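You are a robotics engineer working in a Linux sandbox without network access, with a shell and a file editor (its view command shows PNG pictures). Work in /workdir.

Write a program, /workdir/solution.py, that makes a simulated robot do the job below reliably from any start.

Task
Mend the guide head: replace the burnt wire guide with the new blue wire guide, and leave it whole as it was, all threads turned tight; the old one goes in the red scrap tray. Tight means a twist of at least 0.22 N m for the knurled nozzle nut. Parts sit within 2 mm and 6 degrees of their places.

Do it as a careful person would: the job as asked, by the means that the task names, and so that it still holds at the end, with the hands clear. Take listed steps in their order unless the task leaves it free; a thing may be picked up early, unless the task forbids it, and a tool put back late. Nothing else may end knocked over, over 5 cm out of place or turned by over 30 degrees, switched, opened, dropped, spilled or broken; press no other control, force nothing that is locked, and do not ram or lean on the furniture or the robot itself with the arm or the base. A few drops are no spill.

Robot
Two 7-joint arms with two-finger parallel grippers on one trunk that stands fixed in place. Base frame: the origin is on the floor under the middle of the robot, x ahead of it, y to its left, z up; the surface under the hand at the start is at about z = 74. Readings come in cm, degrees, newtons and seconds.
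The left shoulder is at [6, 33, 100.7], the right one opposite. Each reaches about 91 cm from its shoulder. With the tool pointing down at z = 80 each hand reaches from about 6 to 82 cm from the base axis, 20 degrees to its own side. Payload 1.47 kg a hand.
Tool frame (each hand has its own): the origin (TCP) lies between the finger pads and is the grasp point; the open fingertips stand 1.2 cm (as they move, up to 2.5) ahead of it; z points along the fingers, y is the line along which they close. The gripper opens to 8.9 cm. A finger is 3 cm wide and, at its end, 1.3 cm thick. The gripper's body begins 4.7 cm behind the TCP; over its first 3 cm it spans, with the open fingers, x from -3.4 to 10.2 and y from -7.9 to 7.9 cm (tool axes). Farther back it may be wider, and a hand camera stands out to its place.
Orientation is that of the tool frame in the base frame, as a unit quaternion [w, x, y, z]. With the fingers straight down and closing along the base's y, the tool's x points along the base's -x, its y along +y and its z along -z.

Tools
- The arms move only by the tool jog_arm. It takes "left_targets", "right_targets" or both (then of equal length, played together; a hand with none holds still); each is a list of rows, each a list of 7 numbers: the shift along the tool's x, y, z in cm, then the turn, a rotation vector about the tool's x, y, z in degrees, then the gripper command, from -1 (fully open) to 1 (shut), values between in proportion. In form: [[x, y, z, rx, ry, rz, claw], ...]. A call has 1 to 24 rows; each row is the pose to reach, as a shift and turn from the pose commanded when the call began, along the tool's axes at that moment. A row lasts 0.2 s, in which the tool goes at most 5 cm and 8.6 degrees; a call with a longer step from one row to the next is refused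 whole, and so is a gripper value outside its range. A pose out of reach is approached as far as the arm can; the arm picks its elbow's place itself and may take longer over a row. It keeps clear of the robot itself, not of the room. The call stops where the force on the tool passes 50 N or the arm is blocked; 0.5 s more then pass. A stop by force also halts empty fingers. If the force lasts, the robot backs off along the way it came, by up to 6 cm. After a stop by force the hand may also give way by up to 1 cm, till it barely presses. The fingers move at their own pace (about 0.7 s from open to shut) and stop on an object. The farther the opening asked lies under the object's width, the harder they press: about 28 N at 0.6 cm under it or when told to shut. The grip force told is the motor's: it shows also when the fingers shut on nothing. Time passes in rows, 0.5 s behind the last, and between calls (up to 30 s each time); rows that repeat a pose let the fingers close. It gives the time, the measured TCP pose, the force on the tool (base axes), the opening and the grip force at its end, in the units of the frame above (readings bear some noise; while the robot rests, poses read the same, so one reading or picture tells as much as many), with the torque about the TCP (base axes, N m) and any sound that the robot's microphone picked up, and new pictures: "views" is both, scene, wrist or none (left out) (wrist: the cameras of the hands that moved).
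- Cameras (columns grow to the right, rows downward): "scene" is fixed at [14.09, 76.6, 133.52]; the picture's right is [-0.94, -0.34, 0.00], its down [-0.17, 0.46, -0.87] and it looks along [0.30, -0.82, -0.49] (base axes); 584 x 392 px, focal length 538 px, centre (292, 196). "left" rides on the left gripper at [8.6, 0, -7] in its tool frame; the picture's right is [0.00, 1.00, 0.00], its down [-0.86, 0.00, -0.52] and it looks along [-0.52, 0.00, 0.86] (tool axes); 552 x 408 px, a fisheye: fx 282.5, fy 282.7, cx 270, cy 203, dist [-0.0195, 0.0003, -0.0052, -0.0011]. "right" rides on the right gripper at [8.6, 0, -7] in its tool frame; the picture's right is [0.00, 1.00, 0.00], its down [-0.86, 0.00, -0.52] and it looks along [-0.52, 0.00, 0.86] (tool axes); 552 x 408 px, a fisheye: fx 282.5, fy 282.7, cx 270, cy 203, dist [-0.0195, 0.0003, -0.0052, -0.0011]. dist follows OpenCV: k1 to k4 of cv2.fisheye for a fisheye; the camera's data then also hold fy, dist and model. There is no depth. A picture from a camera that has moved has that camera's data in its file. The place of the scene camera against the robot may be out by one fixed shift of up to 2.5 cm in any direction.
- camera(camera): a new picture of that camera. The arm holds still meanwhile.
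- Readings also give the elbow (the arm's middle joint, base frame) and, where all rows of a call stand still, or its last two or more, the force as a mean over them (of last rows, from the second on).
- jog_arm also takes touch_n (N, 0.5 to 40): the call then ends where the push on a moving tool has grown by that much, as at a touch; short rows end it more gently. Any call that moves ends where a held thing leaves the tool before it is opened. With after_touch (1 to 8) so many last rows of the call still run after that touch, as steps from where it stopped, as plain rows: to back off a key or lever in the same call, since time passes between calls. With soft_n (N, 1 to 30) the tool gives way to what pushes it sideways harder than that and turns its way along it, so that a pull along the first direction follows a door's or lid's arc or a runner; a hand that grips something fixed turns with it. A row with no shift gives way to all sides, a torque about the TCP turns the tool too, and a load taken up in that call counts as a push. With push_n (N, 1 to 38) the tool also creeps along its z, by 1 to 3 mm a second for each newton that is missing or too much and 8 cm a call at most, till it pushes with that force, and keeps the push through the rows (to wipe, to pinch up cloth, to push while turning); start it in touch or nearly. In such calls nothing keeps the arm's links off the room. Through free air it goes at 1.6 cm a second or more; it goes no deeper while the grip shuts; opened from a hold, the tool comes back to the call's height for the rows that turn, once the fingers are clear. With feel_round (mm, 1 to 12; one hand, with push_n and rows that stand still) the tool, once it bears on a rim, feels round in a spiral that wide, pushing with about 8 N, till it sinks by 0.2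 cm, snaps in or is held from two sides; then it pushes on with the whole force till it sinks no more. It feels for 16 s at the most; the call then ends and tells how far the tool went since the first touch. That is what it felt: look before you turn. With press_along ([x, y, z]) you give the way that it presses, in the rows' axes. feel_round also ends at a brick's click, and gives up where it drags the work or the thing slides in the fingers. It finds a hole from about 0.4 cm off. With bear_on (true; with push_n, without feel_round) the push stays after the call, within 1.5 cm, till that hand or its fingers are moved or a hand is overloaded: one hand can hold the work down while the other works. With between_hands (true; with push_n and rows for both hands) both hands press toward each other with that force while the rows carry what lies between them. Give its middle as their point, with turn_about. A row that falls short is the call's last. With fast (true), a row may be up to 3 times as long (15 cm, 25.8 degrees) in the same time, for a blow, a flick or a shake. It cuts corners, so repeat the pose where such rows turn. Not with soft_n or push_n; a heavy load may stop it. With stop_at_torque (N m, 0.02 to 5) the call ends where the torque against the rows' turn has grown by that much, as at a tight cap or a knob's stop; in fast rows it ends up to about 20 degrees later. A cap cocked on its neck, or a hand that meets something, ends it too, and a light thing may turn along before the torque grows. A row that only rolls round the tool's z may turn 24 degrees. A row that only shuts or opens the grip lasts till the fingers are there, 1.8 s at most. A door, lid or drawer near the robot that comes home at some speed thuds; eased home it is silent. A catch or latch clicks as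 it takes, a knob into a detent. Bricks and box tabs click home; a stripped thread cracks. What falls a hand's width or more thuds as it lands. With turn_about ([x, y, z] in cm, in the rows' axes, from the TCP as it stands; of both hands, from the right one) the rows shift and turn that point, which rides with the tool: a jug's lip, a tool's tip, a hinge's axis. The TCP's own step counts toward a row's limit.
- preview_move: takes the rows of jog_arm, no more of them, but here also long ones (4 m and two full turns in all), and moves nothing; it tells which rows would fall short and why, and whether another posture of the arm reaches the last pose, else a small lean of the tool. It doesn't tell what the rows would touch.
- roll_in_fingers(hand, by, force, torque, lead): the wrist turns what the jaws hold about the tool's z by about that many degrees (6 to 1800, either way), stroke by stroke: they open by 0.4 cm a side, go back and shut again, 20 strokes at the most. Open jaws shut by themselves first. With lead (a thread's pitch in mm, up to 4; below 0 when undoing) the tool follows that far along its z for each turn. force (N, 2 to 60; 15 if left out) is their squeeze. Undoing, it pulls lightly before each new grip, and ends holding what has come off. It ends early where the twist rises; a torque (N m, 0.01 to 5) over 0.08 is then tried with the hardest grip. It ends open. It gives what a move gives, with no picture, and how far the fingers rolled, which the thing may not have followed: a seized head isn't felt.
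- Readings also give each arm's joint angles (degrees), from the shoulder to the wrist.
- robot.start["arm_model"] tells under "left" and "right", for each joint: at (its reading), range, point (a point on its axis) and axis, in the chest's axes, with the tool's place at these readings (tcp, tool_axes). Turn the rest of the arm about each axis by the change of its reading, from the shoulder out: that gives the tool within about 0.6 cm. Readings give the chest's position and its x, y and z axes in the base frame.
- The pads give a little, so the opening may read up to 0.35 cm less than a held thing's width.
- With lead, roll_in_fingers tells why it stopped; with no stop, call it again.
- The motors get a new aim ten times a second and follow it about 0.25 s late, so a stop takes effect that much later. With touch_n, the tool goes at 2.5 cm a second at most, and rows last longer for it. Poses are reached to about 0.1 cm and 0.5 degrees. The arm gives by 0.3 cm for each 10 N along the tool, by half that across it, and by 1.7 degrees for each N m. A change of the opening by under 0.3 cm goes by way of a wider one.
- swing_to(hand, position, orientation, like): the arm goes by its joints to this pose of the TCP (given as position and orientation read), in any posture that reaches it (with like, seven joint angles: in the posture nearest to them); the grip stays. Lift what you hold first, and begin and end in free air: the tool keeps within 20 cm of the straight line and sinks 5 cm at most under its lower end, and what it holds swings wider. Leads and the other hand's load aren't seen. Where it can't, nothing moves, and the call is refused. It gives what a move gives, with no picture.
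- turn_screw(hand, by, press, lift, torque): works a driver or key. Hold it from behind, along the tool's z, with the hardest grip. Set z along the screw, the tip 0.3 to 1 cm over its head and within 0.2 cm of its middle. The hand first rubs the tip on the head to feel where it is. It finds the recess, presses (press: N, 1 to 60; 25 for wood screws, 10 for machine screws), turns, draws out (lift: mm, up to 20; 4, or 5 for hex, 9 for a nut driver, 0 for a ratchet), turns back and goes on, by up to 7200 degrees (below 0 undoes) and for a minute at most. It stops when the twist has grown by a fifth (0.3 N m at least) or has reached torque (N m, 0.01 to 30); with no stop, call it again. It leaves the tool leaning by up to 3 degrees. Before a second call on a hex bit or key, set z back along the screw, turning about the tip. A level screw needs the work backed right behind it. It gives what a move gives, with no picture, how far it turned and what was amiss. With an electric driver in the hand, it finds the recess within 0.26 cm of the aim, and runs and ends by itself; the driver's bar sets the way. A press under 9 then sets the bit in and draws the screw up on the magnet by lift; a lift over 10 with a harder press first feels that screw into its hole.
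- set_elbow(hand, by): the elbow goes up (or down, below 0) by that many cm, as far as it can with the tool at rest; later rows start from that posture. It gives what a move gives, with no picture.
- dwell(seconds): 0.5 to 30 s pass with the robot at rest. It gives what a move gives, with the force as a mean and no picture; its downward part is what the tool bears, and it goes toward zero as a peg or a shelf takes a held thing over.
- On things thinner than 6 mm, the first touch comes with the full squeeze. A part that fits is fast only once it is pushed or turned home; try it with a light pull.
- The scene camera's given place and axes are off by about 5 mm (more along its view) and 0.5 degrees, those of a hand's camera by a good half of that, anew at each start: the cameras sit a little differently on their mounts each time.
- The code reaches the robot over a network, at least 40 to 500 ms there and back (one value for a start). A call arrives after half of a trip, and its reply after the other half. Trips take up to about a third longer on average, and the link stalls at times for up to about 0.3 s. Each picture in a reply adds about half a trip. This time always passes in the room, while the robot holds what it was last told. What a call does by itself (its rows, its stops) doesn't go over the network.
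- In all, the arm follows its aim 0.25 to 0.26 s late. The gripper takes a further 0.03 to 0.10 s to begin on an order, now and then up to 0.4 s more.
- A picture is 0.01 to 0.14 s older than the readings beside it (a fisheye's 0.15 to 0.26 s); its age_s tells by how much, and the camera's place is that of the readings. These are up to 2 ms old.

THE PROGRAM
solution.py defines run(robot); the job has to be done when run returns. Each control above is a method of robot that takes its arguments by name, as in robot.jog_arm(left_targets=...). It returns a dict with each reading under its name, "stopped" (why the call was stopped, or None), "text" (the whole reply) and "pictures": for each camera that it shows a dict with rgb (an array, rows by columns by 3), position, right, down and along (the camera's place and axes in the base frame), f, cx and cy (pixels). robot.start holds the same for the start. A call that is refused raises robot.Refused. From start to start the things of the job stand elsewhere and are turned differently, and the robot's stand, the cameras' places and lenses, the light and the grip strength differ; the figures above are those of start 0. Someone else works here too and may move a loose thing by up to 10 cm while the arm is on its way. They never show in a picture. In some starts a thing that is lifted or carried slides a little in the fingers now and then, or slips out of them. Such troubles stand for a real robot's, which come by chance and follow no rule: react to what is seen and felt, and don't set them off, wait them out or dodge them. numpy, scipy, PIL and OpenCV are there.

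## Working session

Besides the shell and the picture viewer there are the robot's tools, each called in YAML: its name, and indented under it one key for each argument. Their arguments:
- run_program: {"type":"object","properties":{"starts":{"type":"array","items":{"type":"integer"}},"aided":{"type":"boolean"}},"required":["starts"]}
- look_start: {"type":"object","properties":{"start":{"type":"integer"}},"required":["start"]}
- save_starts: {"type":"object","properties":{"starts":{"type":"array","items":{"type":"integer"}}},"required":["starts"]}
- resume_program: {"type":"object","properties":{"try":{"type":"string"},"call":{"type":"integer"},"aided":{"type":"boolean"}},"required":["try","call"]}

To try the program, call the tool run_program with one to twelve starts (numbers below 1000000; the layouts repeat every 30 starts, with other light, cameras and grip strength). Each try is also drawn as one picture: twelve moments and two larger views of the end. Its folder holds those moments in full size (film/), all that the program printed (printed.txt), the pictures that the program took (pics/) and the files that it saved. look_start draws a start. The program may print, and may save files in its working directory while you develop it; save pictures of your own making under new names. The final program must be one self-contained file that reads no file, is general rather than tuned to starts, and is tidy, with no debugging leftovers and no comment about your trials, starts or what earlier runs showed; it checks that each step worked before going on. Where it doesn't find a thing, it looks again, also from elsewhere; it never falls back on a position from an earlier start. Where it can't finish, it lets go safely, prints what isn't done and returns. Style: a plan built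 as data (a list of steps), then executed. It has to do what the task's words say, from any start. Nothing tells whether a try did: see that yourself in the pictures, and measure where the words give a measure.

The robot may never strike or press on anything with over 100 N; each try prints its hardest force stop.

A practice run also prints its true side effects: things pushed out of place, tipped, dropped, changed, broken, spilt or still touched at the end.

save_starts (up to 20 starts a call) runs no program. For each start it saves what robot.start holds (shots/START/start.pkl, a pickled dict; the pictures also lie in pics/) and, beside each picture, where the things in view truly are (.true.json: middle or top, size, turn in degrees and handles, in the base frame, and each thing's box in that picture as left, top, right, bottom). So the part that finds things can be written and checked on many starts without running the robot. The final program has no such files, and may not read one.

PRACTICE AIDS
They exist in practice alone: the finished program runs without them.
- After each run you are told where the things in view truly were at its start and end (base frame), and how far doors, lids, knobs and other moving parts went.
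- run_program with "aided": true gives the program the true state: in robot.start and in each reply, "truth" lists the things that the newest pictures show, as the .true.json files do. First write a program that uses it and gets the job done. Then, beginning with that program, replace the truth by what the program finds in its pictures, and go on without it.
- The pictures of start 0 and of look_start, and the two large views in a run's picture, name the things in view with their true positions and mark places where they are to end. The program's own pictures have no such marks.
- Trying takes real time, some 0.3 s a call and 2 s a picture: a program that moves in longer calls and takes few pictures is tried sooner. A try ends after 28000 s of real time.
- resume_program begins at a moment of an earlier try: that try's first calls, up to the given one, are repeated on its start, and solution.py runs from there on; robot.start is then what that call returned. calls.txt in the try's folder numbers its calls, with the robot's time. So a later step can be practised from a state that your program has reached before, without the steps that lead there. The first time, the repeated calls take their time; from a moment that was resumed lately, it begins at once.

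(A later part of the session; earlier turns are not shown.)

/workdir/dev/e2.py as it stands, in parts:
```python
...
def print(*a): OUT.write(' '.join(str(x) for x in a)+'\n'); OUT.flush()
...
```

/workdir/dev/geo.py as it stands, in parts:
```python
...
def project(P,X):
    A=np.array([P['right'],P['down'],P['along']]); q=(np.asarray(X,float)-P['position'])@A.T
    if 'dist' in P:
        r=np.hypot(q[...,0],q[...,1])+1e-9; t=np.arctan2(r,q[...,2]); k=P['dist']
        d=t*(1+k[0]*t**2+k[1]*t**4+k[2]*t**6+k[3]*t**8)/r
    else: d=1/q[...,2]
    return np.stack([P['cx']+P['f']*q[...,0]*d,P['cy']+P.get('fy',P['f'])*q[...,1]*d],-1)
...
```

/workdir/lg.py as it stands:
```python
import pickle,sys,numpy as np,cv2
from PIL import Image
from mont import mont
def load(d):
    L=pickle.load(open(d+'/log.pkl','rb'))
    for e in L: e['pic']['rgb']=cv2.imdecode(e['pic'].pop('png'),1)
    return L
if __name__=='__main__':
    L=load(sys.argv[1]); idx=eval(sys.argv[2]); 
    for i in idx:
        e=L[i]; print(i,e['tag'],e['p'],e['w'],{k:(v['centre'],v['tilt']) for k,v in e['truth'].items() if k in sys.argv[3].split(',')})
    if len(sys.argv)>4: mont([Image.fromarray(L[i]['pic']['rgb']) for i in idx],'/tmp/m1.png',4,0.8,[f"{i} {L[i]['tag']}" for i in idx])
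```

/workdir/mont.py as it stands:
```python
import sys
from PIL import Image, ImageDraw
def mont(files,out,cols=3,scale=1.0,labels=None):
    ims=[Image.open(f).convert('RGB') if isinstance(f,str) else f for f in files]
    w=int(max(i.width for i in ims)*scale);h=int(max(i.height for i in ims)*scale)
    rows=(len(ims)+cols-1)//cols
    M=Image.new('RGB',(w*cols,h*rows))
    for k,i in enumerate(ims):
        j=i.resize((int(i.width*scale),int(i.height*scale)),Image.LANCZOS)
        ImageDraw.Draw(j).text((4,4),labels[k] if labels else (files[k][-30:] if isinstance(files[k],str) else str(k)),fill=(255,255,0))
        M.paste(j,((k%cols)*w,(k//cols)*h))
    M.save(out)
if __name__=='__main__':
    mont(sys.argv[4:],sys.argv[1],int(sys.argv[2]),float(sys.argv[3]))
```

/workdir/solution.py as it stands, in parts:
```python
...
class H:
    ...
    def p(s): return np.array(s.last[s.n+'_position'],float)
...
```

View /tmp/m1.png

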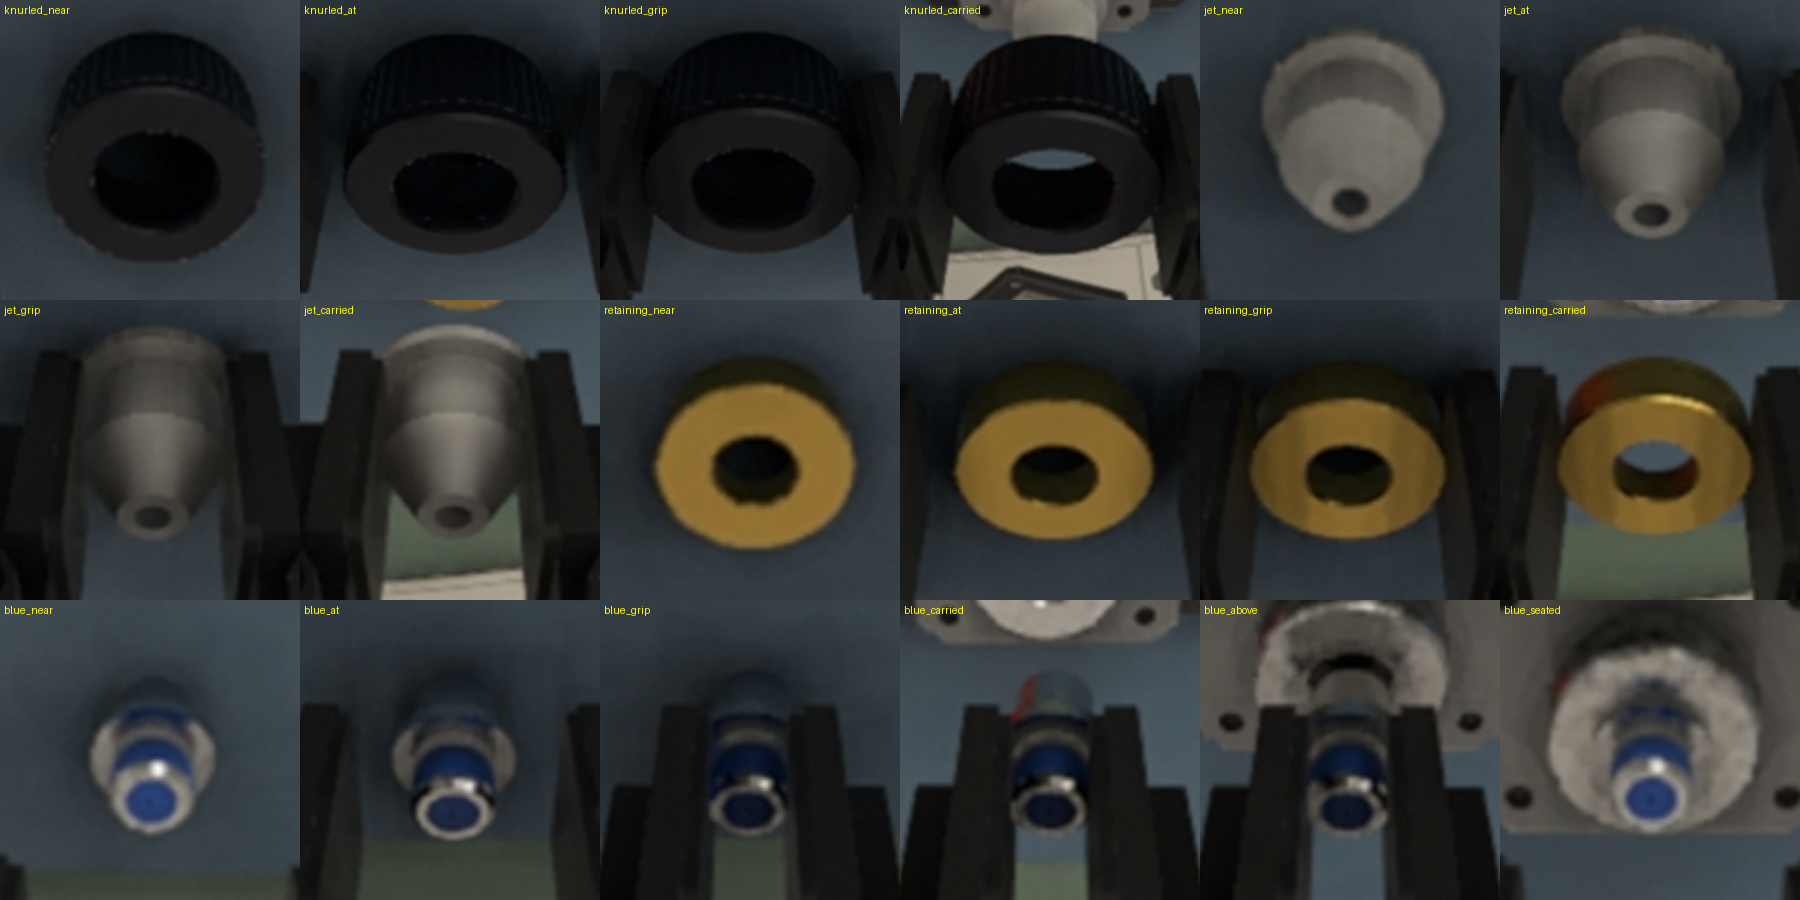

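```bash
cd /workdir && ls dev; grep -n "stop_at_torque" -B6 -A12 runs/009_start1/*.py dev/*.py 2>/dev/null | head -70; cat > cs.py <<'E'
import sys,json,pickle,glob; sys.path.insert(0,'dev')
from geo import *
np.set_printoptions(precision=2,suppress=True,linewidth=200)
def truth(s):
    T={}
    for f in glob.glob(f'shots/{s}/pics/*.true.json'):
        d=json.load(open(f)); d=d if isinstance(d,list) else d.get('things',d)
        for t in d:
            if 'centre' in t: T[t['name']]=t
    return T
if __name__=='__main__':
  for s in range(30):
    S=pickle.load(open(f'shots/{s}/start.pkl','rb')); T=truth(s); c=np.array(T['jet nozzle']['centre']); out=[]
    for cam in('right','left'):
        P=S['pictures'][cam]; im=P['rgb']
        def col(X):
            uv=project(P,X).round().astype(int); ok=(uv[:,0]>=0)&(uv[:,0]<552)&(uv[:,1]>=0)&(uv[:,1]<408); v=np.log(np.median(im[uv[ok,1],uv[ok,0]],0)+1) if ok.any() else np.zeros(3); return np.array([v[1],v[0]-v[1],v[2]-v[1]])
        a=np.linspace(0,6.28,60); out+= [col(np.c_[c[0]+10*np.cos(a),c[1]+12*np.sin(a),a*0+75]),col(np.c_[c[0]+10*np.cos(a),c[1]+(32 if cam=='left' else -32)+3*np.sin(a),a*0+74])]
    d=lambda n,y:[round(float(np.hypot(T[k]['centre'][0]-6,T[k]['centre'][1]-y))) for k in T if k.startswith(n)]
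    print(s,*out,[d(n,-33) for n in('jet','blue wire','red scrap')],[d(n,33) for n in('jet','blue wire','red scrap')])
E
python3 cs.py
```

```text
e1.py
e2.py
geo.py
lib0.py
dev/e1.py-22-        h.sync(); p=h.p
dev/e1.py-23-        h.go(p+[0,0,0.6],step=0.1,touch_n=4); short(h,'pull'); tr(h,'')
dev/e1.py-24-        if not h.last['stopped']: break
dev/e1.py-25-        h.go(p,w=5.6); h.jog([[0,0,0,0,0,20*i,claw(5.6)] for i in range(1,13)]); h.fine([33,13,p[2]]); h.grip(0); short(h,'regrip')
dev/e1.py-26-    h.go(h.p-[0,0,1],step=0.1,touch_n=4); short(h,'down')
dev/e1.py-27-    for k in range(6):
dev/e1.py:28:        h.jog([[0,0,0.15*15*i/360,0,0,15*i,1] for i in range(1,17)],stop_at_torque=0.12); short(h,'stroke'); tr(h,'')
dev/e1.py-29-        if h.last['stopped']: break
dev/e1.py-30-        p=h.p; h.go(p,w=5.6); h.jog([[0,0,0,0,0,-20*i,claw(5.6)] for i in range(1,13)]); h.fine([33,13,p[2]]); h.grip(0); short(h,'regrip')
dev/e1.py-31-    S=[]
dev/e1.py-32-    for i in range(10):
dev/e1.py-33-        h.jog([[0,0,0,0,0,1,1]]*2); S.append((round(float(yaw(h)),1),h.last['right_torque'][2]))
dev/e1.py-34-    print(S); tr(h,'')
0 [ 4.54 -0.2   0.15] [ 4.54 -0.16 -0.09] [ 4.61 -0.21  0.17] [ 4.74 -0.15 -0.08] [[53], [61], [57]] [[34], [39], [59]]
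1 [ 4.68 -0.13  0.11] [ 4.73 -0.11 -0.12] [ 4.61 -0.13  0.11] [ 4.84 -0.11 -0.11] [[49], [53], [39]] [[37], [60], [48]]
2 [ 4.69 -0.09  0.08] [ 4.69 -0.07 -0.15] [ 4.86 -0.11  0.11] [ 5.11 -0.06 -0.13] [[45], [53], [31]] [[40], [58], [53]]
3 [ 4.66 -0.17  0.08] [ 4.39  0.01 -0.17] [ 4.58 -0.12  0.03] [ 4.64 -0.08 -0.21] [[67], [72], []] [[73], [69], []]
4 [ 4.41 -0.19  0.17] [ 4.37 -0.17 -0.09] [ 4.41 -0.22  0.18] [ 4.61 -0.16 -0.07] [[52], [53], [58]] [[41], [54], [65]]
5 [ 4.25 -0.21  0.13] [ 4.43 -0.15 -0.11] [ 4.45 -0.2   0.13] [ 4.61 -0.15 -0.14] [[49], [57], [41]] [[37], [47], [60]]
6 [ 4.48 -0.04  0.08] [ 4.56 -0.09 -0.17] [ 4.5  -0.06  0.03] [ 4.71 -0.07 -0.22] [[48], [57], [38]] [[44], [58], [53]]
7 [ 4.77 -0.08  0.07] [ 4.72 -0.07 -0.18] [ 4.64 -0.1   0.07] [ 4.77 -0.06 -0.2 ] [[59], [61], [50]] [[42], [64], [52]]
8 [ 4.43 -0.18  0.15] [ 4.53 -0.14 -0.12] [ 4.45 -0.12  0.11] [ 4.55 -0.08 -0.14] [[49], [56], [38]] [[37], [45], [51]]
9 [ 4.61 -0.2   0.2 ] [ 4.65 -0.17 -0.03] [ 4.56 -0.19  0.2 ] [ 4.89 -0.14 -0.04] [[49], [38], [55]] [[37], [50], [60]]
10 [ 4.61 -0.16  0.12] [ 4.71 -0.16 -0.13] [ 4.69 -0.17  0.11] [ 4.89 -0.12 -0.14] [[49], [42], [35]] [[37], [51], [49]]
11 [ 4.61 -0.17  0.13] [ 4.64 -0.15 -0.13] [ 4.44 -0.18  0.12] [ 4.68 -0.13 -0.12] [[49], [47], [37]] [[37], [60], [51]]
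12 [ 4.67 -0.09  0.05] [ 4.68 -0.04 -0.2 ] [ 4.71 -0.16  0.08] [ 4.91 -0.11 -0.16] [[53], [48], [44]] [[34], [44], [54]]
13 [ 4.49 -0.09  0.09] [ 4.63 -0.06 -0.15] [ 4.5  -0.16  0.12] [ 4.63 -0.1  -0.12] [[45], [49], [31]] [[40], [61], [53]]
14 [ 4.49 -0.14  0.13] [ 4.6  -0.08 -0.11] [ 4.48 -0.19  0.15] [ 4.58 -0.14 -0.1 ] [[52], [56], [44]] [[41], [48], [63]]
15 [ 4.59 -0.09  0.1 ] [ 4.58 -0.14 -0.14] [ 4.5  -0.11  0.11] [ 4.69 -0.11 -0.13] [[49], [38], [40]] [[37], [56], [48]]
16 [ 4.5  -0.12  0.14] [ 4.55 -0.1  -0.11] [ 4.48 -0.15  0.16] [ 4.64 -0.11 -0.1 ] [[56], [64], [45]] [[38], [33], [47]]
17 [ 4.58 -0.21  0.17] [ 4.62 -0.16 -0.08] [ 4.6  -0.19  0.18] [ 4.67 -0.13 -0.07] [[41], [50], [36]] [[44], [47], [65]]
18 [ 4.61 -0.19  0.1 ] [ 4.61 -0.16 -0.15] [ 4.55 -0.2   0.16] [ 4.75 -0.17 -0.1 ] [[58], [52], [65]] [[31], [26], [44]]
19 [ 4.5  -0.12  0.1 ] [ 4.51 -0.1  -0.14] [ 4.55 -0.16  0.09] [ 4.77 -0.1  -0.15] [[48], [43], [36]] [[44], [64], [56]]
20 [ 4.52 -0.13  0.04] [ 4.62 -0.07 -0.22] [ 4.41 -0.1   0.05] [ 4.58 -0.07 -0.2 ] [[62], [71], [51]] [[53], [68], [62]]
21 [ 4.6  -0.14  0.05] [ 4.58 -0.08 -0.2 ] [ 4.52 -0.17  0.05] [ 4.63 -0.14 -0.2 ] [[60], [60], [50]] [[35], [46], [56]]
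22 [ 4.43 -0.13  0.1 ] [ 4.55 -0.08 -0.15] [ 4.51 -0.19  0.1 ] [ 4.63 -0.14 -0.14] [[48], [56], [42]] [[44], [65], [65]]
23 [ 4.47 -0.16  0.13] [ 4.45 -0.11 -0.12] [ 4.62 -0.15  0.13] [ 4.72 -0.11 -0.1 ] [[52], [49], [41]] [[41], [33], [55]]
24 [ 4.66 -0.16  0.12] [ 4.77 -0.14 -0.14] [ 4.74 -0.18  0.11] [ 4.91 -0.12 -0.14] [[62], [60], [51]] [[53], [61], [62]]
25 [ 4.56 -0.16  0.18] [ 4.56 -0.14 -0.08] [ 4.82 -0.17  0.16] [ 5.01 -0.12 -0.08] [[58], [60], [46]] [[31], [49], [45]]
26 [ 4.74 -0.18  0.19] [ 4.77 -0.11 -0.06] [ 4.88 -0.16  0.17] [ 4.91 -0.11 -0.08] [[45], [44], [53]] [[40], [53], [61]]
27 [ 4.34 -0.22  0.16] [ 4.44 -0.17 -0.11] [ 4.41 -0.18  0.14] [ 4.44 -0.13 -0.11] [[45], [53], [46]] [[47], [65], [74]]
28 [ 4.52 -0.19  0.16] [ 4.52 -0.17 -0.09] [ 4.43 -0.18  0.13] [ 4.56 -0.11 -0.12] [[41], [45], [51]] [[44], [52], [69]]
29 [ 4.64 -0.11  0.13] [ 4.66 -0.1  -0.11] [ 4.53 -0.13  0.13] [ 4.69 -0.08 -0.11] [[60], [60], [45]] [[35], [54], [44]]
```

```bash
mkdir -p /workdir/src && cd /workdir && cat > src/1_data.py <<'E'
"""Replaces the burnt wire guide of the guide head with the new blue one.

Lengths are in cm and angles in degrees. A part's pose is the middle of its foot and the
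direction of its axis, both in the base frame.
"""
from dataclasses import dataclass
from functools import cached_property

import cv2
import numpy as np
from scipy import ndimage
from scipy.optimize import least_squares
from scipy.spatial.transform import Rotation

UP = np.array([0.0, 0.0, 1.0])

# Colours as (mean, spread) of log brightness against the board, log red/green, log blue/green.
COLOURS = {
    "board": ((0.0, -0.15, 0.12), (0.45, 0.07, 0.07)),
    "bench": ((0.05, -0.12, -0.13), (0.45, 0.07, 0.07)),
    "red": ((-0.7, 1.1, 0.0), (0.7, 0.4, 0.2)),
    "black": ((-1.1, 0.0, 0.05), (0.5, 0.15, 0.15)),
    "white": ((0.5, 0.03, -0.05), (0.35, 0.07, 0.07)),
    "brass": ((0.3, 0.15, -0.6), (0.8, 0.15, 0.3)),
    "steel": ((0.3, 0.0, 0.0), (0.6, 0.1, 0.1)),
    "blue": ((-0.3, -0.4, 0.6), (0.5, 0.25, 0.25)),
    "burnt": ((-0.7, 0.5, -0.25), (0.5, 0.25, 0.2)),
}


@dataclass(eq=False)
class Part:
    """A turned part. `outline` runs from the foot outward and up: (radius, height, colour)."""
    name: str
    outline: tuple
    colour: str
    width: float
    grip_height: float
    seat_height: float
    entry_depth: float

    @property
    def height(self):
        return max(z for _, z, _ in self.outline)

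    @property
    def radius(self):
        return max(r for r, _, _ in self.outline)

    @cached_property
    def section(self):
        """The solid's half section as a mask in steps of 0.02 cm, with an empty border."""
        mask = np.zeros((160, 130), np.uint8)
        corners = np.array([(r / 0.02, z / 0.02 + 2) for r, z, _ in self.outline])
        cv2.fillPoly(mask, [corners.round().astype(np.int32)], 1)
        return cv2.erode(mask, np.ones((5, 5), np.uint8)) > 0


def guide_outline(body, band):
    return ((0, 0, body), (0.7, 0, body), (0.7, 1.4, body), (1.0, 1.4, body), (1.0, 1.8, body),
            (0.65, 1.8, body), (0.65, 2.15, band), (0.65, 2.75, body), (0.42, 2.9, band),
            (0, 2.9, None))


NUT = Part("nozzle nut",
           ((1.75, 0, "black"), (2.2, 0, "black"), (2.2, 2.55, "black"), (1.25, 2.55, "black"),
            (1.25, 2.25, "black"), (1.75, 2.25, "black")),
           "black", width=4.5, grip_height=0.35, seat_height=7.0, entry_depth=4.7)
NOZZLE = Part("jet nozzle",
              ((0.75, 0, "white"), (1.6, 0, "white"), (1.6, 0.3, "white"), (1.2, 0.3, "white"),
               (1.2, 1.5, "white"), (0.55, 2.8, "white"), (0.3, 2.8, None), (0.3, 1.0, None)),
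              "white", width=2.4, grip_height=0.5, seat_height=8.9, entry_depth=0.4)
RING = Part("retaining ring",
            ((1.05, 0, "brass"), (1.6, 0, "brass"), (1.6, 1.1, "brass"), (0.7, 1.1, None),
             (0.7, 0.45, "brass"), (1.05, 0.45, None)),
            "brass", width=3.2, grip_height=0.2, seat_height=7.8, entry_depth=1.5)
OLD_GUIDE = Part("burnt wire guide", guide_outline("burnt", "burnt"),
                 "burnt", width=1.3, grip_height=1.95, seat_height=6.4, entry_depth=1.4)
NEW_GUIDE = Part("blue wire guide", guide_outline("steel", "blue"),
                 "blue", width=1.3, grip_height=1.95, seat_height=6.4, entry_depth=1.4)

# Round marks of the head: place from the middle of its foot, and (radius, shade) outward.
SCREW = ((0.2, 0.0), (0.46, 1.0), (0.68, 0.1))
HOLE = ((0.27, 0.0), (0.5, 1.0))
HEAD_MARKS = (
    [(np.array([3.8 * a, 5.31 * b, 1.44]), SCREW) for a in (-1, 1) for b in (-1, 1)]
    + [(np.array([2.1 * a, 2.6 * b, 6.21]), HOLE) for a in (-1, 1) for b in (-1, 1)])
ORIFICE = (np.array([0.0, 0.0, 11.7]), ((0.3, 0.0), (0.52, 1.0)))


def unit(vector):
    return vector / np.linalg.norm(vector, axis=-1, keepdims=True)


def turn_z(angle):
    return Rotation.from_euler("z", angle, degrees=True).as_matrix()


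def angle_between(a, b):
    return np.degrees(np.arccos(np.clip(a @ b, -1, 1)))


@dataclass
class Pose:
    foot: np.ndarray
    axis: np.ndarray

    def at(self, height):
        return self.foot + height * self.axis

    @property
    def tilt(self):
        return angle_between(self.axis, UP)
E
cat > src/2_vision.py <<'E'


class View:
    """A hand camera's picture, placed by the tool's position and the camera's mount."""

    def __init__(self, picture, tcp, mount, board_colour=None):
        self.picture = picture
        self.tcp = tcp
        self.board_colour = board_colour
        self.rgb = np.asarray(picture["rgb"], np.float32)
        self.given_axes = np.array([picture[key] for key in ("right", "down", "along")])
        self.fields = {}
        self.place(mount)

    def place(self, mount):
        """`mount` is the shift from the TCP and the turn of the camera, in its own axes."""
        self.origin = self.tcp + mount[:3] @ self.given_axes
        self.axes = Rotation.from_rotvec(mount[3:], degrees=True).as_matrix() @ self.given_axes

    def project(self, points):
        lens = self.picture
        local = (points - self.origin) @ self.axes.T
        off_axis = np.hypot(local[..., 0], local[..., 1]) + 1e-9
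        angle = np.arctan2(off_axis, local[..., 2])
        bent = angle * np.polyval([*lens["dist"][::-1], 1.0], np.minimum(angle, 1.3) ** 2)
        scale = (bent / off_axis)[..., None] * (lens["f"], lens["fy"])
        return local[..., :2] * scale + (lens["cx"], lens["cy"])

    def sample(self, image, points):
        """The values of `image` where a rows x columns array of points shows; 0 outside it."""
        pixels = self.project(points).astype(np.float32)
        return cv2.remap(image, pixels, None, cv2.INTER_LINEAR)

    @cached_property
    def logs(self):
        red, green, blue = np.log(cv2.GaussianBlur(self.rgb, (0, 0), 0.7) + 4).transpose(2, 0, 1)
        return np.dstack([green, red - green, blue - green])

    def likeness(self, colour):
        """How well each pixel fits one of COLOURS, from 0 to 1."""
        if colour not in self.fields:
            mean, spread = COLOURS[colour]
            balanced = self.logs - self.board_colour + COLOURS["board"][0]
            distance = (((balanced - mean) / spread) ** 2).sum(axis=2)
            self.fields[colour] = (1 / (1 + (distance / 4) ** 2)).astype(np.float32)
        return self.fields[colour]

    def edges(self, blur):
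        """Edges as a field of doubled-angle vectors whose length tends to 1 at strong ones."""
        if blur not in self.fields:
            smooth = cv2.GaussianBlur(self.rgb, (0, 0), 0.7)
            level = cv2.GaussianBlur(self.rgb.mean(axis=2), (0, 0), 4) + 25
            dy, dx = np.gradient(smooth, axis=(0, 1)) / level[..., None]
            xx, xy, yy = (dx * dx).mean(axis=2), (dx * dy).mean(axis=2), (dy * dy).mean(axis=2)
            strength = xx + yy + 1e-9
            crest = np.maximum(cv2.dilate(strength, np.ones((3, 3), np.uint8)), strength)
            field = np.dstack([xx - yy, 2 * xy]) / (crest + 0.03 ** 2)[..., None]
            if blur:
                field = cv2.GaussianBlur(field, (0, 0), blur) * np.sqrt(1 + blur ** 2)
            self.fields[blur] = field
        return self.fields[blur]


def level_grid(centre, half, step):
    """Points of a level square round `centre`: x along the columns, y along the rows."""
    ticks = np.arange(-round(half / step), round(half / step) + 1) * step
    x, y = np.meshgrid(ticks, ticks)
    return centre + np.dstack([x, y, np.zeros_like(x)])


def match_mark(view, centre, shades, reach, step):
    """Correlation of a round mark with the picture over a level square round `centre`."""
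    margin = round(shades[-1][0] / step) * step
    radius = np.linalg.norm(level_grid(np.zeros(3), margin, step), axis=2)
    pattern = np.full(radius.shape, shades[-1][1])
    for edge, shade in shades[-2::-1]:
        pattern += (shade - pattern) * (0.5 + 0.5 * np.tanh((edge - radius) / 0.06))
    inside = radius <= shades[-1][0]
    pattern = np.where(inside, pattern - pattern[inside].mean(), 0)
    image = view.sample(view.rgb.mean(axis=2), level_grid(centre, reach + margin, step))

    def slide(values, kernel):
        return cv2.matchTemplate(values, kernel.astype(np.float32), cv2.TM_CCORR)

    variance = slide(image ** 2, inside) / inside.sum() - (slide(image, inside) / inside.sum()) ** 2
    noise = 4.0 ** 2
    return slide(image, pattern) / np.sqrt((variance + noise) * inside.sum() * (pattern ** 2).sum())


def find_mark(view, centre, shades, reach):
    """The pixel of a round mark near `centre`, or None."""
    step = 0.03
    reach = round(reach / step) * step
    scores = match_mark(view, centre, shades, reach, step)
    if scores.max() < 0.62:
        return None
    peak = np.maximum(scores - scores.max() + 0.05, 0)
    grid = level_grid(centre, reach, step)
    return view.project((grid * peak[..., None]).sum(axis=(0, 1)) / peak.sum())


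@dataclass
class Head:
    foot: np.ndarray
    yaw: float

    def point(self, place):
        return self.foot + turn_z(self.yaw) @ place

    def seat(self, part):
        return Pose(self.foot + part.seat_height * UP, UP)


def spot_head(view, centre, reach):
    """The best fit of the head's pattern of marks near `centre`, with its score."""
    step, margin = 0.1, 7.0
    maps = {shades: cv2.dilate(match_mark(view, centre + place[2] * UP, shades, reach + margin, step),
                               np.ones((5, 5), np.uint8)).clip(0.2, 1) ** 2
            for place, shades in (HEAD_MARKS[0], HEAD_MARKS[-1])}
    grid = level_grid(centre, reach, step)
    size, best = len(grid), (0.0, None)
    for yaw in range(-90, 90, 2):
        total = 0
        for place, shades in HEAD_MARKS:
            column, row = (((turn_z(yaw) @ place)[:2] + margin) / step).round().astype(int)
            total = total + maps[shades][row:row + size, column:column + size] / len(HEAD_MARKS)
        if total.max() > best[0]:
            best = (total.max(), Head(grid[np.unravel_index(total.argmax(), total.shape)], yaw))
    return best


def adjust_head(head, views, mount, marks, calibrate):
    """Fits the head, and with `calibrate` its height and the mount too, to the marks in views.

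    Returns the head, the mount and the number of marks that agree with them.
    """
    start = np.r_[head.foot[:2], head.yaw, head.foot[2], mount]
    free = len(start) if calibrate else 3
    doubt = np.array([5, 5, 20, 1, 1, 1, 1, 1, 1, 1])[:free]

    def unpack(values):
        values = np.r_[values, start[free:]]
        for view in views:
            view.place(values[4:])
        return Head(values[[0, 1, 3]], values[2]), values[4:]

    def errors(values):
        trial, _ = unpack(values)
        misses = [view.project(trial.point(place)) - pixel for view, place, pixel in sightings]
        return np.r_[np.ravel(misses), (values - start[:free]) / doubt]

    values = start[:free]
    for reach in (1.0, 0.5, 0.3) if calibrate else (0.6, 0.3):
        head, _ = unpack(values)
        sightings = [(view, place, find_mark(view, head.point(place), shades, reach))
                     for view in views for place, shades in marks]
        sightings = [sighting for sighting in sightings if sighting[2] is not None]
        values = least_squares(errors, values, loss="cauchy", f_scale=2 * reach).x
    misses = np.linalg.norm(errors(values)[:-free].reshape(-1, 2), axis=1)
    return (*unpack(values), int((misses < 1.2).sum()))


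def visible_shape(part, pose, eye):
    """What `eye` sees of a part, from its middle: edge points, their tangents, coloured points."""
    away = eye - pose.foot
    eye_z = away @ pose.axis
    front = unit(away - eye_z * pose.axis + 1e-6)
    frame = np.array([front, np.cross(pose.axis, front), pose.axis])
    eye = frame @ away

    def round_axis(radius, height, angles):
        return np.stack(np.broadcast_arrays(radius * np.cos(angles), radius * np.sin(angles), height), -1)

    def circle(radius, spacing):
        return np.linspace(0, 2 * np.pi, round(2 * np.pi * radius / spacing), endpoint=False)

    def seen(points):
        ray = points + np.arange(0.08, 4.5, 0.08)[:, None, None] * unit(eye - points)
        row = (ray[..., 2] / 0.02 + 2.5).astype(int).clip(0, part.section.shape[0] - 1)
        column = (np.hypot(ray[..., 0], ray[..., 1]) / 0.02 + 0.5).astype(int)
        return ~part.section[row, column.clip(0, part.section.shape[1] - 1)].any(axis=0)

    edges, tangents, spots, colours = [], [], [], []
    for (r0, z0, colour), (r1, z1, _) in zip(part.outline, part.outline[1:] + part.outline[:1]):
        angles = circle(r0, 0.3)
        edges.append(round_axis(r0, z0, angles))
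        tangents.append(round_axis(1.0, 0.0, angles + np.pi / 2))
        length = np.hypot(r1 - r0, z1 - z0)
        shares = (np.arange(round(length / 0.3)) + 0.5) / max(round(length / 0.3), 1)
        graze = (r0 + (r1 - r0) * (eye_z - z0) / (z1 - z0)) / eye[0] if z1 > z0 else 2
        for angle in (np.arccos(graze), -np.arccos(graze)) if abs(graze) < 1 else ():
            edges.append(round_axis(r0 + (r1 - r0) * shares, z0 + (z1 - z0) * shares, angle))
            tangents.append(round_axis((r1 - r0) / length + 0 * shares, (z1 - z0) / length, angle))
        for share in shares[::2] + (0.5 * shares[0] if len(shares) > 1 else 0) if colour else ():
            radius = r0 + (r1 - r0) * share
            spots.append(round_axis(radius, z0 + (z1 - z0) * share, circle(radius, 0.5)))
            colours += [colour] * len(spots[-1])
    edges, tangents, spots = np.vstack(edges), np.vstack(tangents), np.vstack(spots)
    edge_seen, spot_seen, middle = seen(edges), seen(spots), part.height / 2 * UP
    return ((edges[edge_seen] - middle) @ frame, tangents[edge_seen] @ frame,
            (spots[spot_seen] - middle) @ frame, np.array(colours)[spot_seen])
E
cat > src/build.sh <<'E'
#!/bin/bash
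cd /workdir; cat src/[0-9]_*.py > mend.py
if [ -n "$1" ]; then cat mend.py "$@" > solution.py; fi
E
chmod +x src/build.sh; src/build.sh
cat > ev.py <<'E'
from mend import *
from lg import load
from PIL import Image
from mont import mont
import glob,os,pickle
np.set_printoptions(precision=2,suppress=True,linewidth=200)
PARTS={'knurled':NUT,'jet':NOZZLE,'retaining':RING,'burnt':OLD_GUIDE,'blue':NEW_GUIDE}
M0=np.array([0,-3.76,-10.49,0,0,0.])
def prep(d):
    L=[e for e in load(d) if e['cam']!='scene' and 'dist' in e['pic']]
    c=np.array(L[0]['truth']['guide']['centre'])*[1,1,0]+[0,0,75]
    V=[View(e['pic'],e['p'],M0) for e in L]
    f=d+'/cal.pkl'
    if not os.path.exists(f):
        use=[v for v,e in zip(V,L) if e['tag'] in('survey','cal0','cal1','cal2','cal3','cal4','knurled_far','knurled_near','empty','burnt_far')]
        s,h=spot_head(V[0],c+[3,2,0],10)
        h2,m,n=adjust_head(h,use,M0,HEAD_MARKS+[ORIFICE],True); print(d,round(s,2),h.foot-c,h.yaw,h2.foot-c,round(h2.yaw,1),m-M0,n,len(use))
        if not any(e['tag']=='cal1' for e in L): m[:3]+=V[0].given_axes@(c-h2.foot); h2.foot=c
        pickle.dump((h2,m),open(f,'wb'))
    h,m=pickle.load(open(f,'rb'))
    a=np.linspace(0,6.28,90); ring=(c+np.c_[10*np.cos(a),11*np.sin(a),0*a])[None]
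    V[0].place(m); bc=np.median(V[0].sample(V[0].logs,ring)[0],0)
    for v,e in zip(V,L): v.place(m); v.board_colour=bc; e['v']=v
    return L,h,m
def tpose(e,n):
    t=e['truth'][n]; p=PARTS[n]; return Pose(np.array(t['centre'])-p.height/2*UP,UP)
def overlay(v,part,pose,half=2.8,size=300,draw=True):
    c=pose.at(part.height/2); uv=v.project(c); s=size/(2*half*v.picture['f']/np.linalg.norm(c-v.origin))
    M=np.array([[s,0,size/2-s*uv[0]],[0,s,size/2-s*uv[1]]]); im=cv2.warpAffine((255*(v.rgb/255)**0.7).astype(np.uint8),M,(size,size),flags=cv2.INTER_CUBIC)
    if draw:
        E,T,S,C=visible_shape(part,pose,v.origin)
        for q in (v.project(c+E)-uv)*s+size/2: cv2.circle(im,tuple(int(x) for x in q.round()),1,(255,0,0),-1)
    return Image.fromarray(im)
RUNS=sorted(glob.glob('runs/010_start*'))+['runs/014_start6']+sorted(glob.glob('runs/015_start*'))
if __name__=='__main__':
    for d in RUNS: L,h,m=prep(d)
E
time python3 ev.py
```

```text
runs/010_start1 0.82 [ 0.3 -0.3  0. ] 0 [-0.01  0.02  0.01] 0.2 [ 0.09 -0.13 -0.45 -0.2  -0.19  0.26] 60 8
runs/010_start12 0.78 [-0.1  0.1  0. ] -2 [ 0.    0.01 -0.11] 0.1 [-0.18 -0.13  0.2   0.16 -0.14  0.16] 84 12
runs/010_start2 0.78 [-0.2  0.   0. ] 0 [-0.01  0.01 -0.04] 0.4 [-0.28 -0.08  0.15  0.06 -0.28  0.07] 84 12
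runs/010_start4 0.82 [-0.3 -0.2  0. ] 0 [ 0.    0.02 -0.01] 0.3 [ 0.08  0.03 -0.02  0.27 -0.13  0.3 ] 73 10
runs/010_start5 0.73 [-0.1 -0.1  0. ] -2 [ 0.    0.01 -0.05] 0.3 [-0.02 -0.04 -0.04  0.36 -0.24  0.27] 82 12
runs/010_start9 0.81 [-0.1 -0.2  0. ] 0 [0.   0.01 0.  ] 0.1 [ 0.12 -0.13  0.11 -0.02  0.14 -0.06] 85 12
runs/014_start6 0.76 [0. 0. 0.] -2 [ 0.24 -0.02  0.03] 0.1 [-0.01  0.14 -0.04  0.3   0.03  0.24] 48 7
runs/015_start10 0.8 [ 0.  -0.2  0. ] 0 [ 0.21 -0.01 -0.26] 0.1 [-0.    0.09 -0.18  0.18  0.01  0.14] 48 7
runs/015_start11 0.8 [ 0.5 -0.1  0. ] -2 [ 0.28  0.11 -0.06] 0.0 [ 0.05 -0.08 -0.16 -0.11 -0.21  0.  ] 48 7
runs/015_start13 0.79 [-0.1 -0.3  0. ] 0 [ 0.24 -0.2   0.02] 0.1 [-0.01 -0.02  0.02  0.27  0.2  -0.28] 49 7
runs/015_start14 0.8 [-0.1 -0.2  0. ] 0 [-0.1   0.03 -0.04] 0.0 [ 0.02 -0.   -0.18 -0.15 -0.05 -0.13] 48 7
runs/015_start15 0.82 [ 0.2 -0.3  0. ] 0 [ 0.21  0.01 -0.2 ] -0.2 [ 0.11 -0.01 -0.19 -0.17  0.11 -0.3 ] 38 5
runs/015_start16 0.79 [-0.2  0.1  0. ] 0 [-0.03  0.08  0.14] 0.0 [-0.01 -0.08  0.09  0.08  0.08  0.28] 49 7
runs/015_start7 0.83 [ 0.1 -0.3  0. ] 0 [ 0.18 -0.21  0.27] 0.4 [-0.05 -0.19  0.29  0.01 -0.35  0.29] 31 4
runs/015_start8 0.81 [0.1 0.  0. ] -2 [-0.09  0.06  0.15] 0.0 [ 0.04 -0.09 -0.17 -0.03 -0.01  0.17] 49 7
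real	1m12.950s
user	1m10.358s
sys	0m1.755s
```

```bash
cd /workdir && cat > o1.py <<'E'
from ev import *
L,h,m=prep('runs/010_start9'); ims=[];lab=[]
for n,tags in (('knurled',['near','at','carried']),('jet',['near','at','carried']),('retaining',['near','at','carried']),('blue',['near','at','carried'])):
    for t in tags:
        e=[e for e in L if e['tag']==n+'_'+t][-1]; ims.append(overlay(e['v'],PARTS[n],tpose(e,n),3 if n=='knurled' else 2.2,400)); lab.append(e['tag'])
mont(ims,'/tmp/m1.png',4,1,lab)
E
python3 o1.py
```

```text
(no output)
```

View /tmp/m1.png

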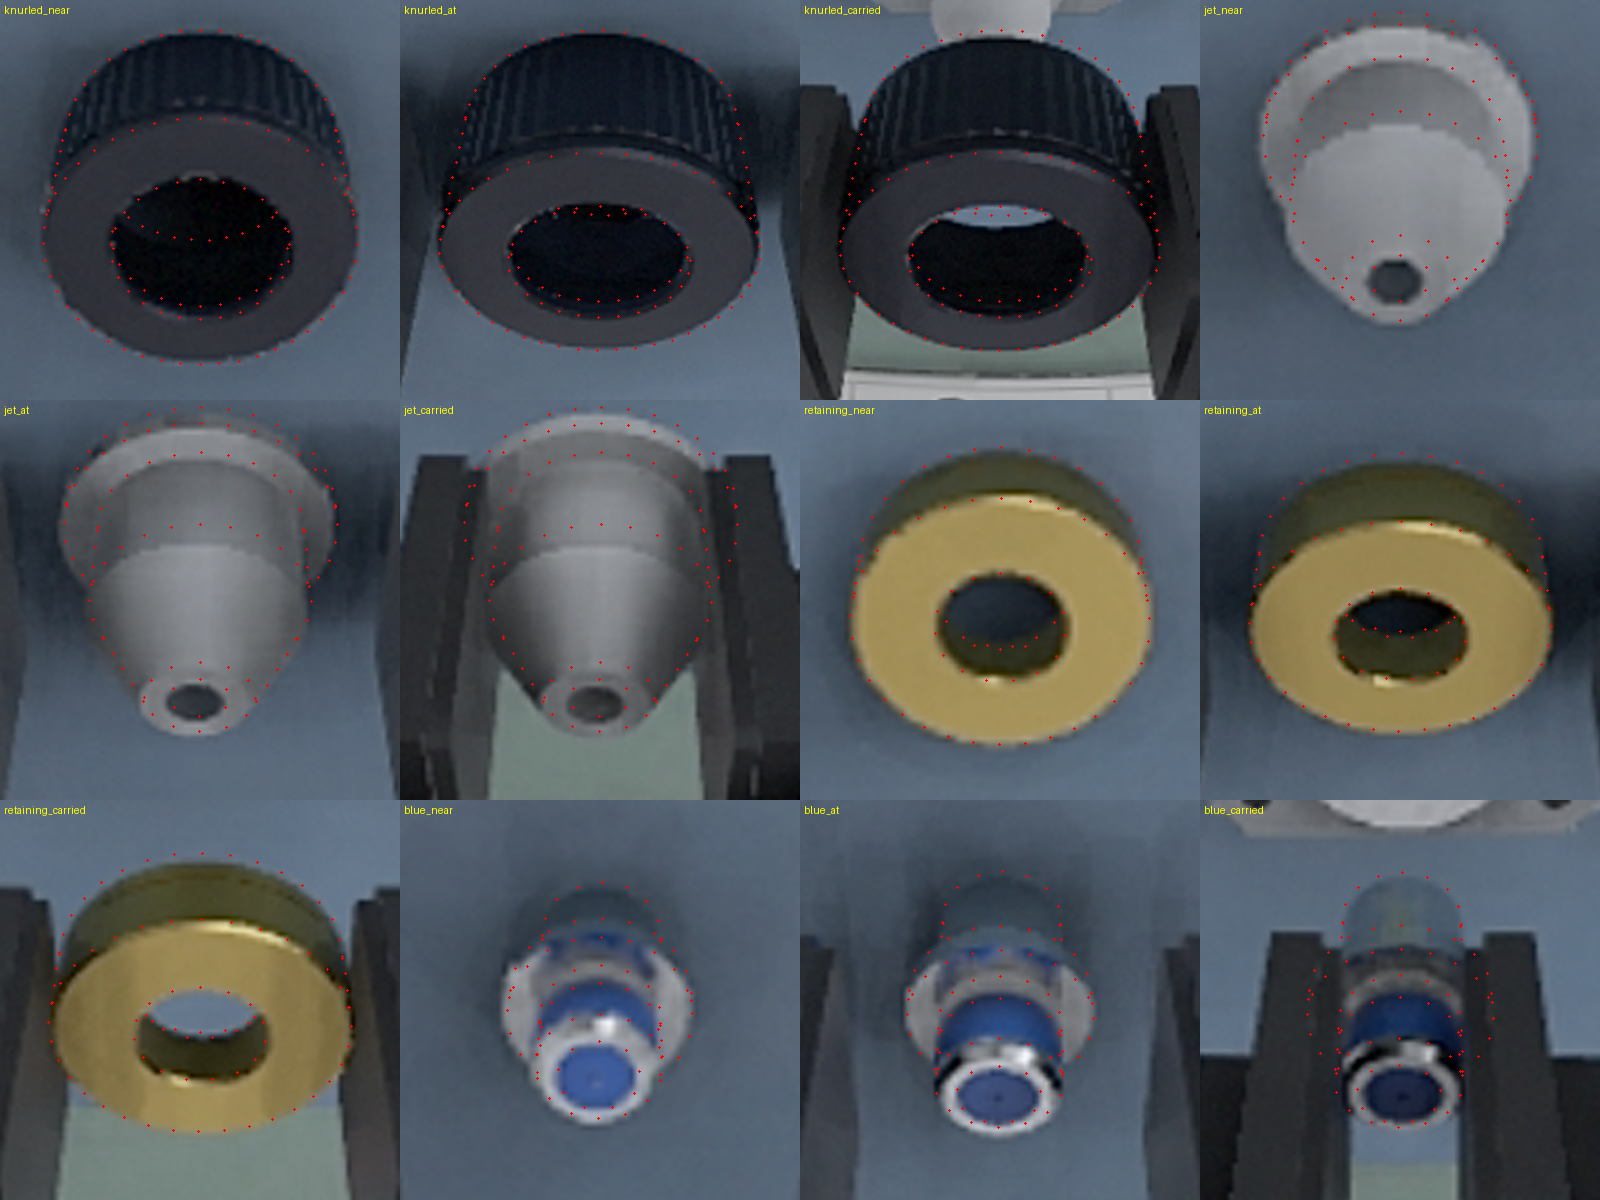

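```bash
cd /workdir && cat >> src/2_vision.py <<'E'


def rate(part, pose, view, shifts, turns=None, blur=0):
    """How well the part's edges and colours show when shifted and turned from `pose`."""
    edges, tangents, spots, colours = visible_shape(part, pose, view.origin)
    middle = pose.at(part.height / 2)
    along = unit(view.project(middle + edges + 0.02 * tangents) - view.project(middle + edges))
    wanted = np.c_[along[:, 1] ** 2 - along[:, 0] ** 2, -2 * along[:, 0] * along[:, 1]]

    def placed(points):
        turned = points if turns is None else points @ turns.as_matrix().transpose(0, 2, 1)
        return middle + shifts[:, None] + turned

    edge_score = (view.sample(view.edges(blur), placed(edges)) * wanted).sum(axis=2).mean(axis=1)
    colour_score = sum(view.sample(view.likeness(colour), placed(spots[colours == colour])).mean(axis=1)
                       for colour in set(colours)) / len(set(colours))
    return edge_score, colour_score


def score(part, pose, views, shifts=np.zeros((1, 3)), turns=None, blur=0):
    """The mean over `views` of the edge rating, weighted by the colour rating."""
    ratings = [rate(part, pose, view, shifts, turns, blur) for view in views]
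    return np.mean([edge * (0.2 + np.minimum(colour, 0.8)) for edge, colour in ratings], axis=0)


def best_shift(part, pose, views, directions, reach, step, blur=0):
    """The best pose on a lattice spanned by `directions` round `pose`, with its score."""
    ticks = np.arange(-round(reach / step), round(reach / step) + 1) * step
    lattice = np.stack(np.meshgrid(*[ticks] * len(directions)), -1).reshape(-1, len(directions))
    shifts = lattice @ np.array(directions)
    scores = score(part, pose, views, shifts, blur=blur)
    return scores.max(), Pose(pose.foot + shifts[scores.argmax()], pose.axis)


def slide_fit(part, pose, views, directions, reach):
    """Fits a part that can only have moved along `directions`, by at most `reach`."""
    _, pose = best_shift(part, pose, views, directions, reach, 0.1, blur=1)
    return best_shift(part, pose, views, directions, 0.15, 0.015)


LEVEL = np.eye(3)[:2]
E
src/build.sh; cat > o2.py <<'E'
from ev import *
import dataclasses,sys
D={n:[] for n in PARTS}
for d in RUNS[:7]+RUNS[7:9]:
    L,h,m=prep(d)
    for n in PARTS:
        es=[[e for e in L if e['tag']==n+'_'+t][-1:] for t in('near','at')]
        if not all(es): continue
        es=[e[0] for e in es]; p=tpose(es[1],n)
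        if n!='burnt' and p.foot[2]>76: continue
        if np.abs(tpose(es[0],n).foot-p.foot).max()>0.11: continue
        p.foot[2]=75 if n!='burnt' else 81.4
        for e in es: e['v'].edges(0); e['v'].edges(1); [e['v'].likeness(c) for c in {o[2] for o in PARTS[n].outline}-{None}]; e['v'].rgb=None; e['v'].picture['rgb']=None; del e['v'].__dict__['logs']
        D[n].append(([e['v'] for e in es],p))
def total(part,n,refit):
    out=[]
    for k,(V,p) in enumerate(D[n]):
        if refit: s,q=slide_fit(part,p,V,LEVEL,0.3); P[k]=q
        out.append(np.mean([rate(part,P[k],v,np.zeros((1,3)))[0][0] for v in V]))
    return np.array(out)
for n in('knurled','jet','retaining','blue'):
    part=PARTS[n]; P={}; print(n,total(part,n,True))
    for it in range(3):
        for k in(0,1):
            for val in sorted({o[k] for o in part.outline}-{0}):
                if k==1 and n!='knurled' and val==part.height: continue
                mk=lambda dv: dataclasses.replace(part,outline=tuple(tuple(round(x+dv,4) if j==k and x==val else x for j,x in enumerate(o)) for o in part.outline))
                dvs=np.array([-0.15,-0.1,-0.06,-0.03,0,0.03,0.06,0.1,0.15] if it==0 else [-0.04,-0.02,0,0.02,0.04]); s=[total(mk(dv),n,False).mean()-0.01*abs(dv) for dv in dvs]; part=mk(float(dvs[np.argmax(s)]))
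        print(total(part,n,True))
    print([o[:2] for o in part.outline]); print(np.array([P[k].foot-D[n][k][1].foot for k in P])[:,:2].T)
E
time python3 o2.py
```

```text
knurled [0.47 0.43 0.43 0.42 0.44 0.45 0.42]
[0.48 0.44 0.45 0.44 0.46 0.47 0.43]
[0.49 0.46 0.44 0.44 0.47 0.47 0.44]
[0.49 0.46 0.44 0.44 0.47 0.47 0.44]
[(1.6, 0), (2.2, 0), (2.2, 2.55), (1.23, 2.55), (1.23, 2.37), (1.6, 2.37)]
[[-0.09 -0.13 -0.12 -0.06 -0.08 -0.03 -0.07]
 [ 0.   -0.03 -0.03 -0.02  0.02  0.02 -0.05]]
jet [0.44 0.48 0.43 0.44 0.5  0.48 0.44]
[0.52 0.55 0.48 0.52 0.57 0.55 0.52]
[0.54 0.56 0.49 0.52 0.57 0.56 0.52]
[0.53 0.56 0.49 0.52 0.58 0.56 0.53]
[(0.75, 0), (1.6, 0), (1.6, 0.27), (1.2, 0.27), (1.2, 1.69), (0.55, 2.8), (0.27, 2.8), (0.27, 1.0)]
[[-0.05 -0.07 -0.05  0.05  0.03  0.05  0.  ]
 [ 0.07  0.    0.03 -0.05 -0.03 -0.07  0.02]]
retaining [0.53 0.55 0.51 0.59 0.65 0.68 0.62]
[0.59 0.59 0.54 0.6  0.65 0.66 0.64]
[0.57 0.59 0.53 0.62 0.67 0.7  0.66]
[0.58 0.6  0.53 0.62 0.68 0.7  0.67]
[(1.06, 0), (1.59, 0), (1.59, 1.1), (0.69, 1.1), (0.69, 0.33), (1.06, 0.33)]
[[-0.05 -0.05 -0.09 -0.02  0.07  0.05  0.02]
 [ 0.02  0.05 -0.02  0.02  0.03  0.03  0.  ]]
blue [0.38 0.44 0.43 0.41 0.4  0.43 0.42 0.41]
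[0.43 0.52 0.51 0.47 0.47 0.5  0.48 0.48]
[0.45 0.52 0.51 0.47 0.5  0.53 0.5  0.5 ]
[0.46 0.53 0.51 0.47 0.51 0.53 0.5  0.5 ]
[(0, 0), (0.67, 0), (0.67, 1.43), (1.0, 1.43), (1.0, 1.7), (0.66, 1.7), (0.66, 2.06), (0.66, 2.79), (0.39, 2.9), (0, 2.9)]
[[-0.07  0.    0.   -0.09 -0.03  0.    0.    0.  ]
 [ 0.03  0.02  0.04  0.   -0.02 -0.02 -0.01 -0.02]]
real	1m10.004s
user	1m7.932s
sys	0m1.821s
```

```bash
cd /workdir && python3 - <<'E'
from ev import *
L,h,m=prep('runs/010_start9')
for t in('knurled_far','jet_parked','empty','blue_seated','end'):
    e=[e for e in L if e['tag']==t]
    if e: print(t,{k:(v['size'],v['foot_top_z']) for k,v in e[-1]['truth'].items()})
E
sed -i 's/for d in RUNS\[:7\]+RUNS\[7:9\]/for d in RUNS[:6]/' o2.py
python3 - <<'E'
import re
s=open('/workdir/src/1_data.py').read()
s=s.replace('''((1.75, 0, "black"), (2.2, 0, "black"), (2.2, 2.55, "black"), (1.25, 2.55, "black"),
            (1.25, 2.25, "black"), (1.75, 2.25, "black"))''','''((1.65, 0, "black"), (2.2, 0, "black"), (2.2, 2.62, "black"), (1.23, 2.62, "black"),
            (1.23, 2.35, "black"), (1.65, 2.35, "black"))''')
s=s.replace('(1.6, 0.3, "white"), (1.2, 0.3, "white")','(1.6, 0.28, "white"), (1.2, 0.28, "white")').replace('(1.2, 1.5, "white"), (0.55, 2.8, "white"), (0.3, 2.8, None), (0.3, 1.0, None)','(1.2, 1.7, "white"), (0.55, 2.8, "white"), (0.27, 2.8, None), (0.27, 1.0, None)')
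s=s.replace('(0.7, 0.45, "brass"), (1.05, 0.45, None)','(0.7, 0.35, "brass"), (1.05, 0.35, None)')
s=s.replace('''((0, 0, body), (0.7, 0, body), (0.7, 1.4, body), (1.0, 1.4, body), (1.0, 1.8, body),
            (0.65, 1.8, body), (0.65, 2.15, band), (0.65, 2.75, body), (0.42, 2.9, band),''','''((0, 0, body), (0.68, 0, body), (0.68, 1.4, body), (1.0, 1.4, body), (1.0, 1.7, body),
            (0.66, 1.7, body), (0.66, 2.06, band), (0.66, 2.8, body), (0.4, 2.9, band),''')
open('/workdir/src/1_data.py','w').write(s)
E
src/build.sh; sed -i "s/for n in('knurled','jet','retaining','blue')/for n in('knurled',)/" o2.py; python3 o2.py
```

```text
knurled_far {'blue': ([2.0, 2.0, 2.9], [81.4, 84.3]), 'retaining': ([3.2, 3.2, 1.1], [82.8, 83.9]), 'jet': ([3.2, 3.2, 2.8], [83.9, 86.7]), 'knurled': ([4.4, 4.4, 2.6], [75.0, 77.5]), 'burnt': ([2.0, 2.0, 2.9], [74.4, 77.0]), 'guide': ([13.0, 10.0, 7.8], [75.0, 82.8]), 'red': ([10.0, 8.0, 2.5], [74.0, 78.1])}
jet_parked {'blue': ([2.0, 2.0, 2.9], [75.0, 77.9]), 'retaining': ([3.2, 3.2, 1.1], [82.8, 83.9]), 'jet': ([3.2, 3.2, 2.8], [75.0, 77.8]), 'knurled': ([4.4, 4.4, 2.6], [75.0, 77.5]), 'guide': ([13.0, 10.0, 7.8], [75.0, 82.8]), 'red': ([10.0, 8.0, 2.5], [74.0, 78.2])}
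empty {'blue': ([2.0, 2.0, 2.9], [75.0, 77.9]), 'retaining': ([3.2, 3.2, 1.1], [75.0, 76.1]), 'jet': ([3.2, 3.2, 2.8], [75.0, 77.8]), 'knurled': ([4.4, 4.4, 2.6], [75.0, 77.5]), 'burnt': ([2.0, 2.0, 2.9], [74.4, 77.0]), 'guide': ([13.0, 10.0, 7.8], [75.0, 82.8]), 'red': ([10.0, 8.0, 2.5], [74.0, 78.1])}
blue_seated {'blue': ([2.0, 2.0, 2.9], [81.4, 84.3]), 'retaining': ([3.2, 3.2, 1.1], [75.0, 76.1]), 'jet': ([3.2, 3.2, 2.8], [75.0, 77.8]), 'knurled': ([4.4, 4.4, 2.6], [75.0, 77.5]), 'burnt': ([2.0, 2.0, 2.9], [74.4, 77.0]), 'guide': ([13.0, 10.0, 7.8], [75.0, 82.8]), 'red': ([10.0, 8.0, 2.5], [74.0, 78.1])}
end {'blue': ([2.0, 2.0, 2.9], [81.4, 84.3]), 'jet': ([3.2, 3.2, 2.8], [83.9, 86.7]), 'knurled': ([4.4, 4.4, 2.6], [82.0, 84.5]), 'burnt': ([2.0, 2.0, 2.9], [74.4, 77.0]), 'guide': ([13.0, 10.0, 7.8], [75.0, 82.8]), 'red': ([10.0, 8.0, 2.5], [74.0, 78.1])}
knurled [0.44 0.44 0.41 0.4 ]
[0.47 0.43 0.43 0.41]
[0.48 0.44 0.45 0.4 ]
[0.48 0.44 0.45 0.4 ]
[(1.6, 0), (2.18, 0), (2.18, 2.62), (1.23, 2.62), (1.23, 2.52), (1.6, 2.52)]
[[-0.13 -0.2  -0.18 -0.12]
 [ 0.02 -0.03 -0.05 -0.02]]
```

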